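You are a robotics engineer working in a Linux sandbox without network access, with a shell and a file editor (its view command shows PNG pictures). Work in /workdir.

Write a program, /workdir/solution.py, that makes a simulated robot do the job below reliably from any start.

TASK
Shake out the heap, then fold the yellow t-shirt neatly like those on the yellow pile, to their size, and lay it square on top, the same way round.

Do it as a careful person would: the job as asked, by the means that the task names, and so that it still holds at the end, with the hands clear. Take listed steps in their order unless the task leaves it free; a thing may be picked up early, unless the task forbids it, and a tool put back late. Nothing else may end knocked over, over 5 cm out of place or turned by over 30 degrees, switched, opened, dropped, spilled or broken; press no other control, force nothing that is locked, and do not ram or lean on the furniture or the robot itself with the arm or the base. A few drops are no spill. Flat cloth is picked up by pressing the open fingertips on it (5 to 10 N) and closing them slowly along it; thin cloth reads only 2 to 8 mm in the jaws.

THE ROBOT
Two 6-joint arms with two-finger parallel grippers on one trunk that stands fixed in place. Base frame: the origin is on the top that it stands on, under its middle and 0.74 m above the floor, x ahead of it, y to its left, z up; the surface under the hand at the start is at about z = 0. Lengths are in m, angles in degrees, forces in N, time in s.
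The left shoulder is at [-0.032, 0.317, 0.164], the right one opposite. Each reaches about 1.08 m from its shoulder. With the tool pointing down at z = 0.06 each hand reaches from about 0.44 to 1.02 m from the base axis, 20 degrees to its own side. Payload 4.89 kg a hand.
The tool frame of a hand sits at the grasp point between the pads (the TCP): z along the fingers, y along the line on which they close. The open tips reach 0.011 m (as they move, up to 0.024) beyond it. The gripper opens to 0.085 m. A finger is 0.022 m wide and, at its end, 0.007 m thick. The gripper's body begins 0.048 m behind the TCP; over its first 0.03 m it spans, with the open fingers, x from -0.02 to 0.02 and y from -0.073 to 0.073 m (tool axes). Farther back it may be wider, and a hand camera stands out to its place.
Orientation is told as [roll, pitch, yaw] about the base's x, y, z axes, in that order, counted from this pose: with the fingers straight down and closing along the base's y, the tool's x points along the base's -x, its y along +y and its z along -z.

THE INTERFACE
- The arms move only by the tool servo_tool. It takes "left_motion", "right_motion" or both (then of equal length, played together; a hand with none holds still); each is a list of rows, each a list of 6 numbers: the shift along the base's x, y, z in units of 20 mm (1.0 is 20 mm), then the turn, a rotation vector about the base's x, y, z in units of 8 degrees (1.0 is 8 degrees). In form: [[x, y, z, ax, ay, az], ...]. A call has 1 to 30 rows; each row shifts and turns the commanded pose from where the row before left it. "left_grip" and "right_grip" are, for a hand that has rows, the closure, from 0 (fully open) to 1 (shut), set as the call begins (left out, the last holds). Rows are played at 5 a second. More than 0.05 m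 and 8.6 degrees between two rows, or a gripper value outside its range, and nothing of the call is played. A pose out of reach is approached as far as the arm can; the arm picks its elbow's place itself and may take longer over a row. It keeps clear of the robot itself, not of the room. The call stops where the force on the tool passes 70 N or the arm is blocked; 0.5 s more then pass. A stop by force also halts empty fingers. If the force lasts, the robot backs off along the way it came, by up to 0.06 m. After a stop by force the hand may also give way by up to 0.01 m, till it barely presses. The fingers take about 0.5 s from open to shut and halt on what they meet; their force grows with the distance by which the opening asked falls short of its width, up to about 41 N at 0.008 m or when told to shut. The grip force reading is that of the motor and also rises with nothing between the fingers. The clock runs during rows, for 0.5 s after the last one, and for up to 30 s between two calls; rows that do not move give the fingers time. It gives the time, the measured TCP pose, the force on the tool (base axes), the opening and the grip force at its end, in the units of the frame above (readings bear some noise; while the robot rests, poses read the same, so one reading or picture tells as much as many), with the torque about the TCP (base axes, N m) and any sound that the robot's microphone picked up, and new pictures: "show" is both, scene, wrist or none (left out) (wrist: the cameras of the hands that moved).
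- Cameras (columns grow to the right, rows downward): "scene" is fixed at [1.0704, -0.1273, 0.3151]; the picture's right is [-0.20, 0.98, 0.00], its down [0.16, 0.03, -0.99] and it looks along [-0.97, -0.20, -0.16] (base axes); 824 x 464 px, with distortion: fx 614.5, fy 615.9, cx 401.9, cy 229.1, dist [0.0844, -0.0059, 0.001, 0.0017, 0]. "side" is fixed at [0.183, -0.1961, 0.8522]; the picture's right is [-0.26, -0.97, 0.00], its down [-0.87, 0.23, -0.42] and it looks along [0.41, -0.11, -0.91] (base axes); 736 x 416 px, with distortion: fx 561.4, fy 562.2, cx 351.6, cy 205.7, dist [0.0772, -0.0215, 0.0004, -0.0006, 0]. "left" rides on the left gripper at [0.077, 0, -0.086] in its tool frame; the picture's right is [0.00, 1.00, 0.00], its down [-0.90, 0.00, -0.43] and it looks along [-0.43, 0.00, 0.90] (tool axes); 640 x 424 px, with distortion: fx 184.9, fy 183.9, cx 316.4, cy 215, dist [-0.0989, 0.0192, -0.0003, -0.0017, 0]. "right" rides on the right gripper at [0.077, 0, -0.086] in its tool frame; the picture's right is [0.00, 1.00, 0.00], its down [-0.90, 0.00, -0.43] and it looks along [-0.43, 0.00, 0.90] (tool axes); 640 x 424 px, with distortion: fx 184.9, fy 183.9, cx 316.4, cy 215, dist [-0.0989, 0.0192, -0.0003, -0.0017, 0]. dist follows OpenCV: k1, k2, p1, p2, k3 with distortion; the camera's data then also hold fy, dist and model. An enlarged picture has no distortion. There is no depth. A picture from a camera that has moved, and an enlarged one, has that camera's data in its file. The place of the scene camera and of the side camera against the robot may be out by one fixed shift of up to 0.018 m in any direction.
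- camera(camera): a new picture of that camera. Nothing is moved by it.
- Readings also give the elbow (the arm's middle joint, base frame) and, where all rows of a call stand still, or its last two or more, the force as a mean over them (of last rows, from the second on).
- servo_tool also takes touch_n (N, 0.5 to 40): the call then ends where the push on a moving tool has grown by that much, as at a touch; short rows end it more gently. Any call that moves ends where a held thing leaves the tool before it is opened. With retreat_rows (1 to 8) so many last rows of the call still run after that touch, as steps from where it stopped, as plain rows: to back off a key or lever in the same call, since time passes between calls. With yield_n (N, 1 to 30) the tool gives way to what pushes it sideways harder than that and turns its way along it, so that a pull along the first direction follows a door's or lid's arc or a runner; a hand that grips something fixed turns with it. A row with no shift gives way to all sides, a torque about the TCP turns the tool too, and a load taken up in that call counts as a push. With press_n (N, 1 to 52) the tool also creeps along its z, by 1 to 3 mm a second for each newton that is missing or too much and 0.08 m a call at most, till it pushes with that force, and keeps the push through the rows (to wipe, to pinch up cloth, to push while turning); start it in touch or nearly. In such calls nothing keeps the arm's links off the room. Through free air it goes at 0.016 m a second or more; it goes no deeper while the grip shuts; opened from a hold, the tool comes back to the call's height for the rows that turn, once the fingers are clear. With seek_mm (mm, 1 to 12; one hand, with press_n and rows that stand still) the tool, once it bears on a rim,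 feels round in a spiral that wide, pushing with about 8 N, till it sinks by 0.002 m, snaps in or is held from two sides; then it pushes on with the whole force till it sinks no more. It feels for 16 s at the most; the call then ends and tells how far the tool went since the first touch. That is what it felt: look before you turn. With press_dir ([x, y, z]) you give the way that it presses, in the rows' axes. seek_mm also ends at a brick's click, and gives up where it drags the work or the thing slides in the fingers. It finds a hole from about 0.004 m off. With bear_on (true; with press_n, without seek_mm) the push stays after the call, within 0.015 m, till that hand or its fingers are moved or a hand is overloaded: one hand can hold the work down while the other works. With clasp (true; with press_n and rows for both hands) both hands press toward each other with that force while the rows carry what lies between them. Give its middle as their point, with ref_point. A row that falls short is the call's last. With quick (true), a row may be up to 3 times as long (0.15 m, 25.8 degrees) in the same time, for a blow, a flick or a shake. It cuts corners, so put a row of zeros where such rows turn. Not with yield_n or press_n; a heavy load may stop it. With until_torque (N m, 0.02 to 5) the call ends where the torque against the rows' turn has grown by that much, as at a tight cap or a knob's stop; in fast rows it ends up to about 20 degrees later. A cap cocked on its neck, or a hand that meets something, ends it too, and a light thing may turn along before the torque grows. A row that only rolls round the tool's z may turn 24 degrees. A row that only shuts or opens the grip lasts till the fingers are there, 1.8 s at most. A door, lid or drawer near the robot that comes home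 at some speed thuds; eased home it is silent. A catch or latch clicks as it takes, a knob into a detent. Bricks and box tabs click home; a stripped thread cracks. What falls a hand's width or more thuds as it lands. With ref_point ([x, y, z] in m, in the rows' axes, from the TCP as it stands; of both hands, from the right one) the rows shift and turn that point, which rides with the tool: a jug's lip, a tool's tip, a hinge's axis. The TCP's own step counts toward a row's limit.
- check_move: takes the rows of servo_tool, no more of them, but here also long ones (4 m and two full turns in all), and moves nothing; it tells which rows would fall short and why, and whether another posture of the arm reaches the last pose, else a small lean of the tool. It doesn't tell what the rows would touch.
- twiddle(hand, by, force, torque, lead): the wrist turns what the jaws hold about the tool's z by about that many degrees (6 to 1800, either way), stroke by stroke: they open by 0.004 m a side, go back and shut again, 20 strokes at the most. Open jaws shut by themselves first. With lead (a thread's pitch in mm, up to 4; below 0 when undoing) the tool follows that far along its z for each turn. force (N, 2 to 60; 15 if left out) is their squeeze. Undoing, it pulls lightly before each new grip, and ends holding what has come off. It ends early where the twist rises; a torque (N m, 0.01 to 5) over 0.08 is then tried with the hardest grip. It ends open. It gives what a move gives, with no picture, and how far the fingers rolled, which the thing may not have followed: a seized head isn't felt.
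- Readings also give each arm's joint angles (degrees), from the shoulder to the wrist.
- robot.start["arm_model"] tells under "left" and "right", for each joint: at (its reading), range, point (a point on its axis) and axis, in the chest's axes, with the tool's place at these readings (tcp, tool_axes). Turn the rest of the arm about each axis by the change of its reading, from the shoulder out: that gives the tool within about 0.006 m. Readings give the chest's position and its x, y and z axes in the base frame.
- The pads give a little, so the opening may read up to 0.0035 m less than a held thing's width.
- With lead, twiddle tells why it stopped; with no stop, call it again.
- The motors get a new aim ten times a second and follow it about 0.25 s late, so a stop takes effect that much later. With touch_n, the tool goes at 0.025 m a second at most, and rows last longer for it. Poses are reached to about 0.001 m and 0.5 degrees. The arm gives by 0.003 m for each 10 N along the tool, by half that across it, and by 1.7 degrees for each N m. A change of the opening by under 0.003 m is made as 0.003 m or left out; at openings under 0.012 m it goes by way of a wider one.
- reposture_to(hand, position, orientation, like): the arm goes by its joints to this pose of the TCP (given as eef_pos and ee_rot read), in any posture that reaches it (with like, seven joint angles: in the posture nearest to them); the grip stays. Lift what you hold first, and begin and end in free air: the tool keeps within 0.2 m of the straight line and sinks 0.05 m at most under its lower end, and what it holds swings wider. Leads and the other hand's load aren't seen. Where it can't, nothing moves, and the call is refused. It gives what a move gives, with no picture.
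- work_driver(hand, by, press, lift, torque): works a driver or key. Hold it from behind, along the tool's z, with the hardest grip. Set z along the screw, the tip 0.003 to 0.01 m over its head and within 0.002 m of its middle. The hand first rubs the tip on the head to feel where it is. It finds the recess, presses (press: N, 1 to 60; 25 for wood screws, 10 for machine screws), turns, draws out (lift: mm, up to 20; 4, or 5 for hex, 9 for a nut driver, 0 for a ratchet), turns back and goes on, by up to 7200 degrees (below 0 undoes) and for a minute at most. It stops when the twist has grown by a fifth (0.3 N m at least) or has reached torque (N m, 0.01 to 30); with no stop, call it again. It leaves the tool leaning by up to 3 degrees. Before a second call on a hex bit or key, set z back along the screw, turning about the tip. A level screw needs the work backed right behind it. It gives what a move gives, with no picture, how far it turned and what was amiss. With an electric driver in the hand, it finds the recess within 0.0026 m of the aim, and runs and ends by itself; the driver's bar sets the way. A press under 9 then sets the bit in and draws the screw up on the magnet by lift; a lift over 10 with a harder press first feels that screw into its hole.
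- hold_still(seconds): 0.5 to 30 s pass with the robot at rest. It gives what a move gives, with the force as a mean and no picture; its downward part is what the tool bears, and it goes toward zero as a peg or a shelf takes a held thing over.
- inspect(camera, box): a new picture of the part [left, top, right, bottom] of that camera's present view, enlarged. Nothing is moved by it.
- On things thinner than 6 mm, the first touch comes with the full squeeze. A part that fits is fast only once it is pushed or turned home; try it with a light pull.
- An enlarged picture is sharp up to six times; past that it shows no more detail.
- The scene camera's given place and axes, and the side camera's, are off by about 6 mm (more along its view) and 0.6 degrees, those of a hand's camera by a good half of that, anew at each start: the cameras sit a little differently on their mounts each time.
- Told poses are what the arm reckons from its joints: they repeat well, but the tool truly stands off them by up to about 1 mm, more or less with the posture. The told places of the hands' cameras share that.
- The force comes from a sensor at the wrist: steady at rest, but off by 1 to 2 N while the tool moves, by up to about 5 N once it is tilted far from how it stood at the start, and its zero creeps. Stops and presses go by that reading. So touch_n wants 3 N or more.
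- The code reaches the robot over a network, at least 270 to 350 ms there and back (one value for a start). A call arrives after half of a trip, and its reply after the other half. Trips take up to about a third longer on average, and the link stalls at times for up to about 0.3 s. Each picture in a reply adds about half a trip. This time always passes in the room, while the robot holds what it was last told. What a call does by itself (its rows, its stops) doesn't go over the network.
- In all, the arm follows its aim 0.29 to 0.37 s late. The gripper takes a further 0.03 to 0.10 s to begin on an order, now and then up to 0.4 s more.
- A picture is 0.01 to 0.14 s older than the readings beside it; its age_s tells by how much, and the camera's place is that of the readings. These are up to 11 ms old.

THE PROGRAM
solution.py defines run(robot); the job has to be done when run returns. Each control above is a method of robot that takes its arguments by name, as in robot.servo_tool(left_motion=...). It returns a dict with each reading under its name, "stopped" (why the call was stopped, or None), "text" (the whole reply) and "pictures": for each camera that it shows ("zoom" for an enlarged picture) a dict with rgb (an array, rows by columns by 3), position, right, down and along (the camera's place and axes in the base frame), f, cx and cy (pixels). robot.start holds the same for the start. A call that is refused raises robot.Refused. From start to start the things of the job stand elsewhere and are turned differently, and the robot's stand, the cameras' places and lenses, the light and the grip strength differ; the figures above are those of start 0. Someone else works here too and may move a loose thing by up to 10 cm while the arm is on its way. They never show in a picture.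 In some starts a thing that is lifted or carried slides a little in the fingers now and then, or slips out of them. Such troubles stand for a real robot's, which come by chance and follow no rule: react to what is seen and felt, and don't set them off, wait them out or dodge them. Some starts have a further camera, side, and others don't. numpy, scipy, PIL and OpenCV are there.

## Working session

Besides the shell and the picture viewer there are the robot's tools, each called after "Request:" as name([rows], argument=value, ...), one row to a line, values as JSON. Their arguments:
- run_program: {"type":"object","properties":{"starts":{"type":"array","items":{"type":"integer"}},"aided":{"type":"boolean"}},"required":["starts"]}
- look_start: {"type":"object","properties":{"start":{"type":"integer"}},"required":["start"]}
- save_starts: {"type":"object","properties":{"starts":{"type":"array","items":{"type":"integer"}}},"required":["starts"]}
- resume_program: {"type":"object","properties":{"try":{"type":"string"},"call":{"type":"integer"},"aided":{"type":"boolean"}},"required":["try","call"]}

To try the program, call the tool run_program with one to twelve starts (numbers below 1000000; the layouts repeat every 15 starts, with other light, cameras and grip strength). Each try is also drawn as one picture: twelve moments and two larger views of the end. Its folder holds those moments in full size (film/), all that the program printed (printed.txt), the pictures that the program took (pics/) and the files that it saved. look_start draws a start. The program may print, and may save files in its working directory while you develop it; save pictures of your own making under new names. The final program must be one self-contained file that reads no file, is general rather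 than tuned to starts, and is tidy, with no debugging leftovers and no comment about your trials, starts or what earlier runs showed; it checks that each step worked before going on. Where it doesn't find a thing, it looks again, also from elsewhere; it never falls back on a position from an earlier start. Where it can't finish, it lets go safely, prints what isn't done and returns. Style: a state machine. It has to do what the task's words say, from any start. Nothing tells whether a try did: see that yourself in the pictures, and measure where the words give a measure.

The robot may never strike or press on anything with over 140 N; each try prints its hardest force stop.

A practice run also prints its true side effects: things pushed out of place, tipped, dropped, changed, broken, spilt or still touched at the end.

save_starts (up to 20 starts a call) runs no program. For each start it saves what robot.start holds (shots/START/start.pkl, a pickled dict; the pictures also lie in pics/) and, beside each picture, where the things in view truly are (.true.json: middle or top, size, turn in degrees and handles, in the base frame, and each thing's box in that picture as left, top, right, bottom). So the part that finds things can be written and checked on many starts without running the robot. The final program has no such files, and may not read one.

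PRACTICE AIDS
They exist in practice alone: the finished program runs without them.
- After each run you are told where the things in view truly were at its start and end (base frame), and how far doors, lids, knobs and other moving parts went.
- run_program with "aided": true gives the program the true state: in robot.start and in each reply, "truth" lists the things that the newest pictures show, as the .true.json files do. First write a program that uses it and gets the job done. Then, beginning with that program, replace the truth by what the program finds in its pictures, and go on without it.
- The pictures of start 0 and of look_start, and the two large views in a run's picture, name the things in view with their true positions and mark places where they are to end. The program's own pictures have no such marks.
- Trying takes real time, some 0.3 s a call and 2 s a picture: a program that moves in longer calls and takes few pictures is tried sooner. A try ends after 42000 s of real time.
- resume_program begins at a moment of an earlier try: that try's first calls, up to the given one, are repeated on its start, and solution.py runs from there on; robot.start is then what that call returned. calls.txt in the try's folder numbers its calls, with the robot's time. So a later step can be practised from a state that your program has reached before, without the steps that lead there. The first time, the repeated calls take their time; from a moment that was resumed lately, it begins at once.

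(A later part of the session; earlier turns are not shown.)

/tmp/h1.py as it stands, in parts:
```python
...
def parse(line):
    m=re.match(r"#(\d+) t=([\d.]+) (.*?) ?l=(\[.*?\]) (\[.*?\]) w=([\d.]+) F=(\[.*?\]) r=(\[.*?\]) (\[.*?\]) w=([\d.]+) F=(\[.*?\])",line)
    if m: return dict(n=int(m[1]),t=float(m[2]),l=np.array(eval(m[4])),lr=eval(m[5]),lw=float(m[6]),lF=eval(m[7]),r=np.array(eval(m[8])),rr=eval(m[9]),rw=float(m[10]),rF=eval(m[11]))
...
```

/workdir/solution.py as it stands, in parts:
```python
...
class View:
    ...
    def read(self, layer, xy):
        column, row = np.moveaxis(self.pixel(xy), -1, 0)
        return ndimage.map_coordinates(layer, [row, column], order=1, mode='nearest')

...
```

View /workdir/view/z1.png

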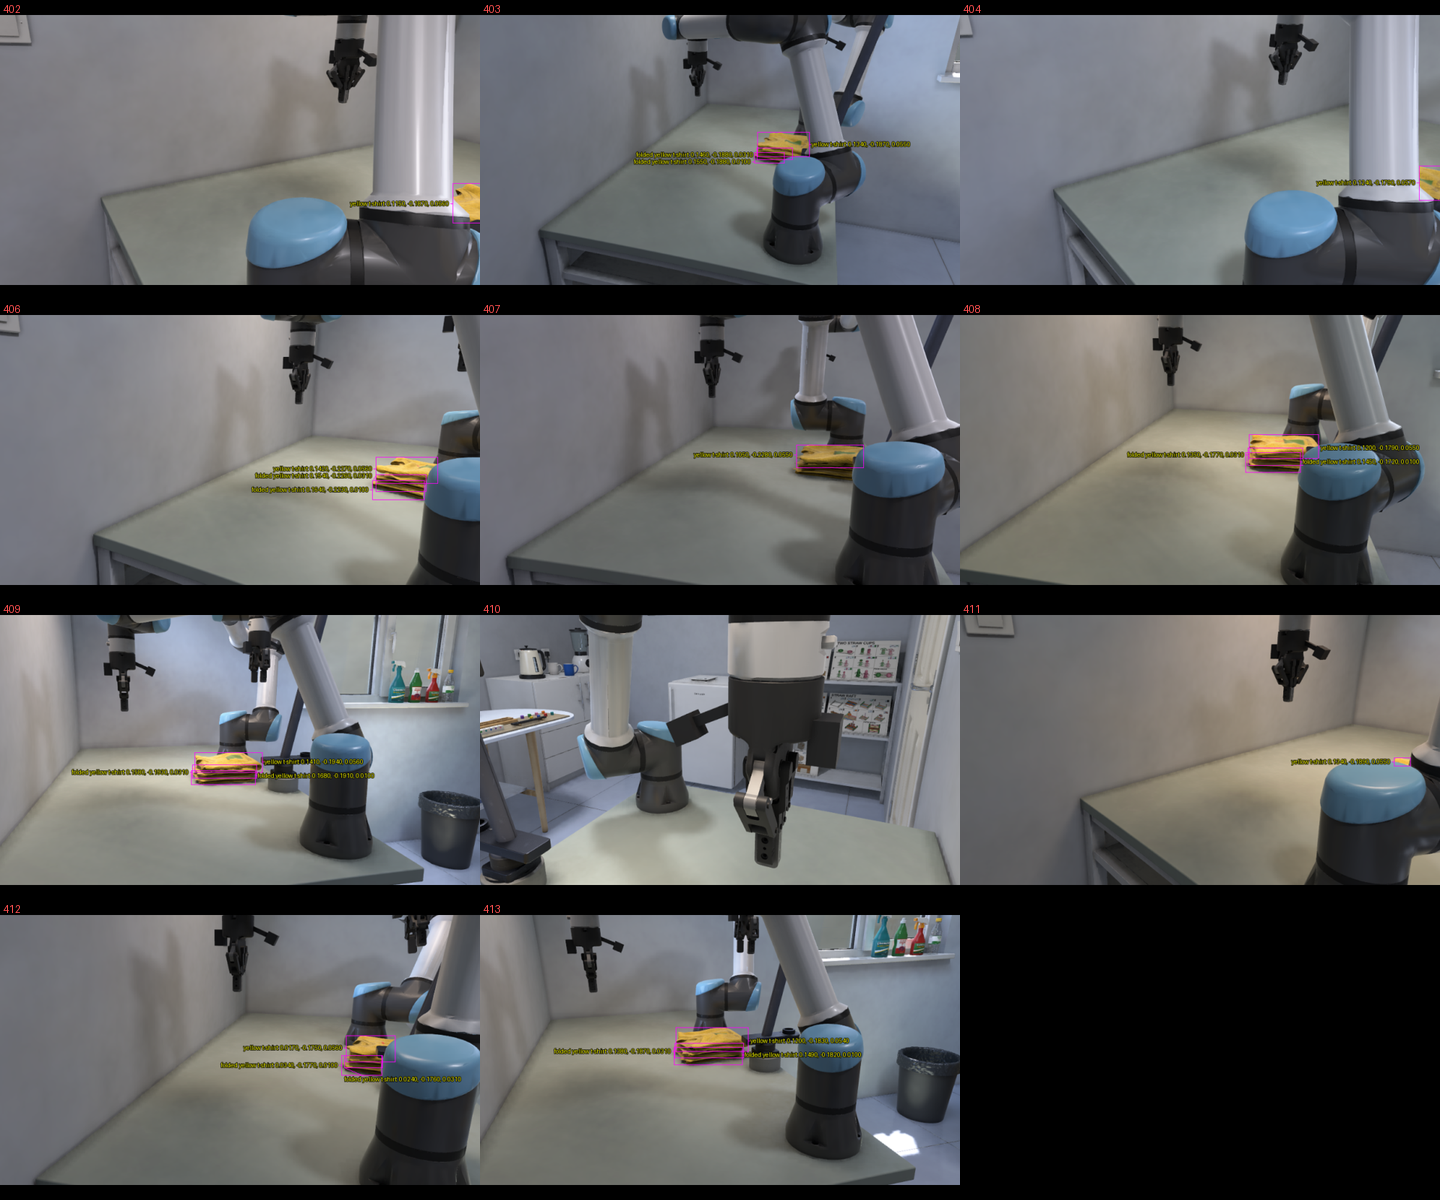

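View /workdir/view/z2.png

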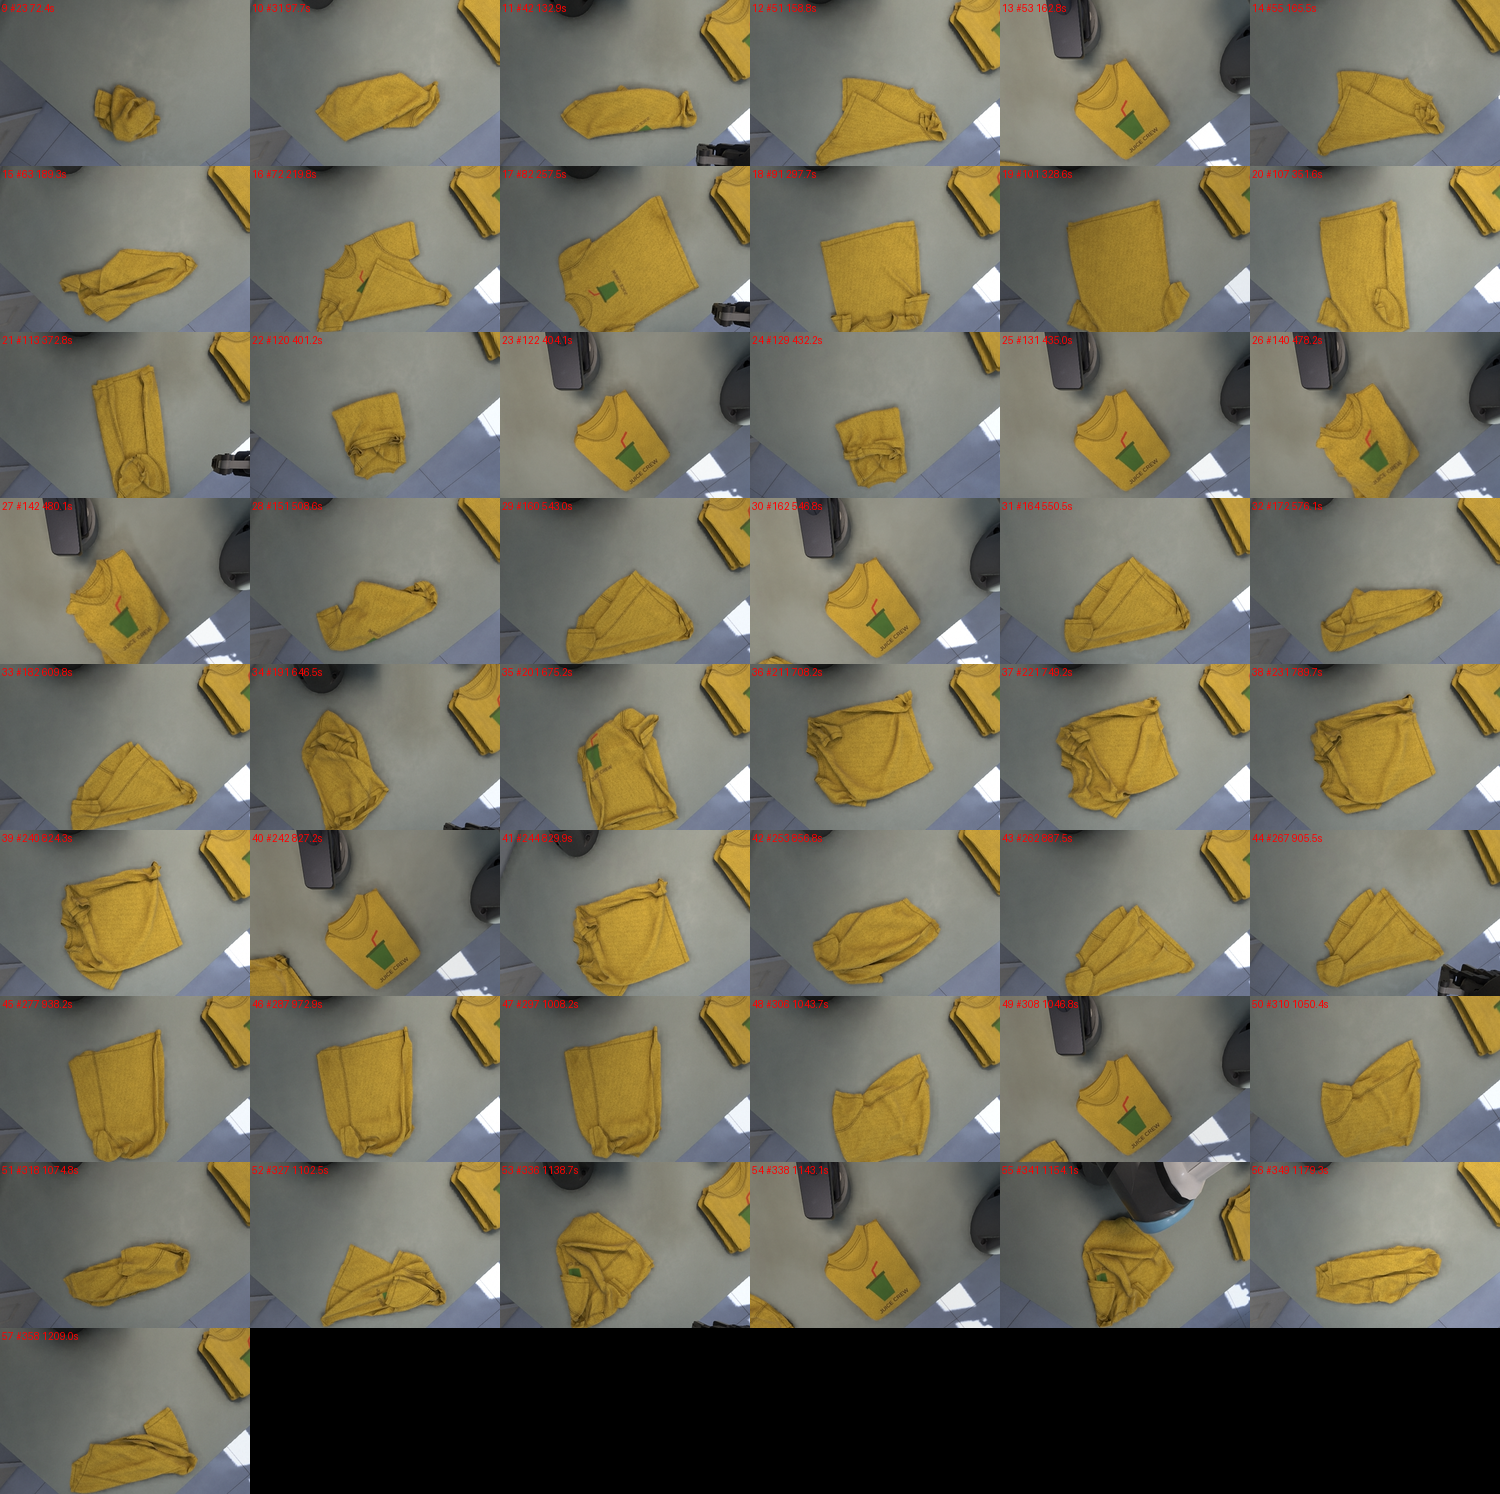

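```bash
cd /workdir && cmp solution.py prog_v7/solution_034.py && echo "identical to tested build" ; python -c "import ast;ast.parse(open('solution.py').read());print('parses')"; wc -l solution.py; echo '--- file access / aids / trial references:'; grep -nE "open\(|pickle|imwrite|imread|np\.(load|save)|truth|\.json|trial|start [0-9]|earlier run|DEBUG|debug" solution.py; echo '--- prints:'; grep -n "print(" solution.py; echo '--- head:'; sed -n 1,40p solution.py; ls -dt */ | head
```

```text
identical to tested build
parses
1600 solution.py
--- file access / aids / trial references:
--- prints:
937:def locate_print(sights, near):
1346:                print(f'Not done: the shirt is not folded neatly on the pile (stuck at {state.name}).')
1352:                print(f'{state.name}: {trouble}')
1356:        print('The shirt is folded and lies on the pile.')
1427:        found = locate_print(self.arms.look_round(near, 0.47, 0.08), near)
--- head:
"""Shakes out a heaped t-shirt, folds it like those on the pile and lays it on top.

A state machine (Job, at the end) looks at the cloth after every step and picks
the next one from what it sees. Lengths are in m, angles in degrees.
"""
import itertools
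import math
from collections import Counter, namedtuple
from contextlib import suppress
from enum import Enum, auto

import cv2
import numpy as np
from numpy.linalg import norm
from scipy import ndimage
from scipy.spatial.transform import Rotation

HANDS = ('left', 'right')
OTHER = {'left': 'right', 'right': 'left'}
SIDE = {'left': 1.0, 'right': -1.0}
AHEAD = np.array([1.0, 0.0])
UP = np.array([0.0, 0.0, 1.0])
DOWN = np.diag([-1.0, 1.0, -1.0])  # tool axes with the fingers straight down
OPEN = 0.085                       # widest opening of the jaws
TIP = 0.024                        # from the TCP to the shut fingertips
EMPTY = 0.0008                     # shut jaws that read less hold nothing
ALL_LAYERS = 0.0056                # the least that they read on shoulders and hem together
THICK = 0.016                      # and those that read more hold more than a pinch of cloth


class Trouble(Exception):
    """A step did not go as planned."""


# ---------------------------------------------------------------- geometry

def unit(v):
    return np.asarray(v, float) / max(norm(v), 1e-9)


keep/
runs/
prog_v7/
prog_v8/
tools/
view/
prog/
prog_v6/
prog_v5/
prog_v4/
```

```bash
cd /workdir && ls runs | tail -4; for d in $(ls -d runs/*034* runs/*035* 2>/dev/null); do for f in $(find $d -name printed.txt | sort); do echo "== $f"; cat $f | cut -c1-170; done; done
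```

```text
035_start410
035_start411
035_start412
035_start413
== runs/034_start400/printed.txt
The shirt is folded and lies on the pile.
== runs/034_start401/printed.txt
STACK: not all layers came up
The shirt is folded and lies on the pile.
== runs/035_start402/printed.txt
STACK: not all layers came up
The shirt is folded and lies on the pile.
== runs/035_start403/printed.txt
The shirt is folded and lies on the pile.
== runs/035_start404/printed.txt
The shirt is folded and lies on the pile.
== runs/035_start405/printed.txt
SPREAD: the left arm fell short
STACK: not all layers came up
FLATTEN: the cloth is not in the fingers
Not done: the shirt is not folded neatly on the pile (stuck at SHAKE).
== runs/035_start406/printed.txt
The shirt is folded and lies on the pile.
== runs/035_start407/printed.txt
The shirt is folded and lies on the pile.
== runs/035_start408/printed.txt
The shirt is folded and lies on the pile.
== runs/035_start409/printed.txt
STACK: not all layers came up
The shirt is folded and lies on the pile.
== runs/035_start410/printed.txt
The shirt is folded and lies on the pile.
== runs/035_start411/printed.txt
The shirt is folded and lies on the pile.
== runs/035_start412/printed.txt
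The shirt is folded and lies on the pile.
== runs/035_start413/printed.txt
The shirt is folded and lies on the pile.
```

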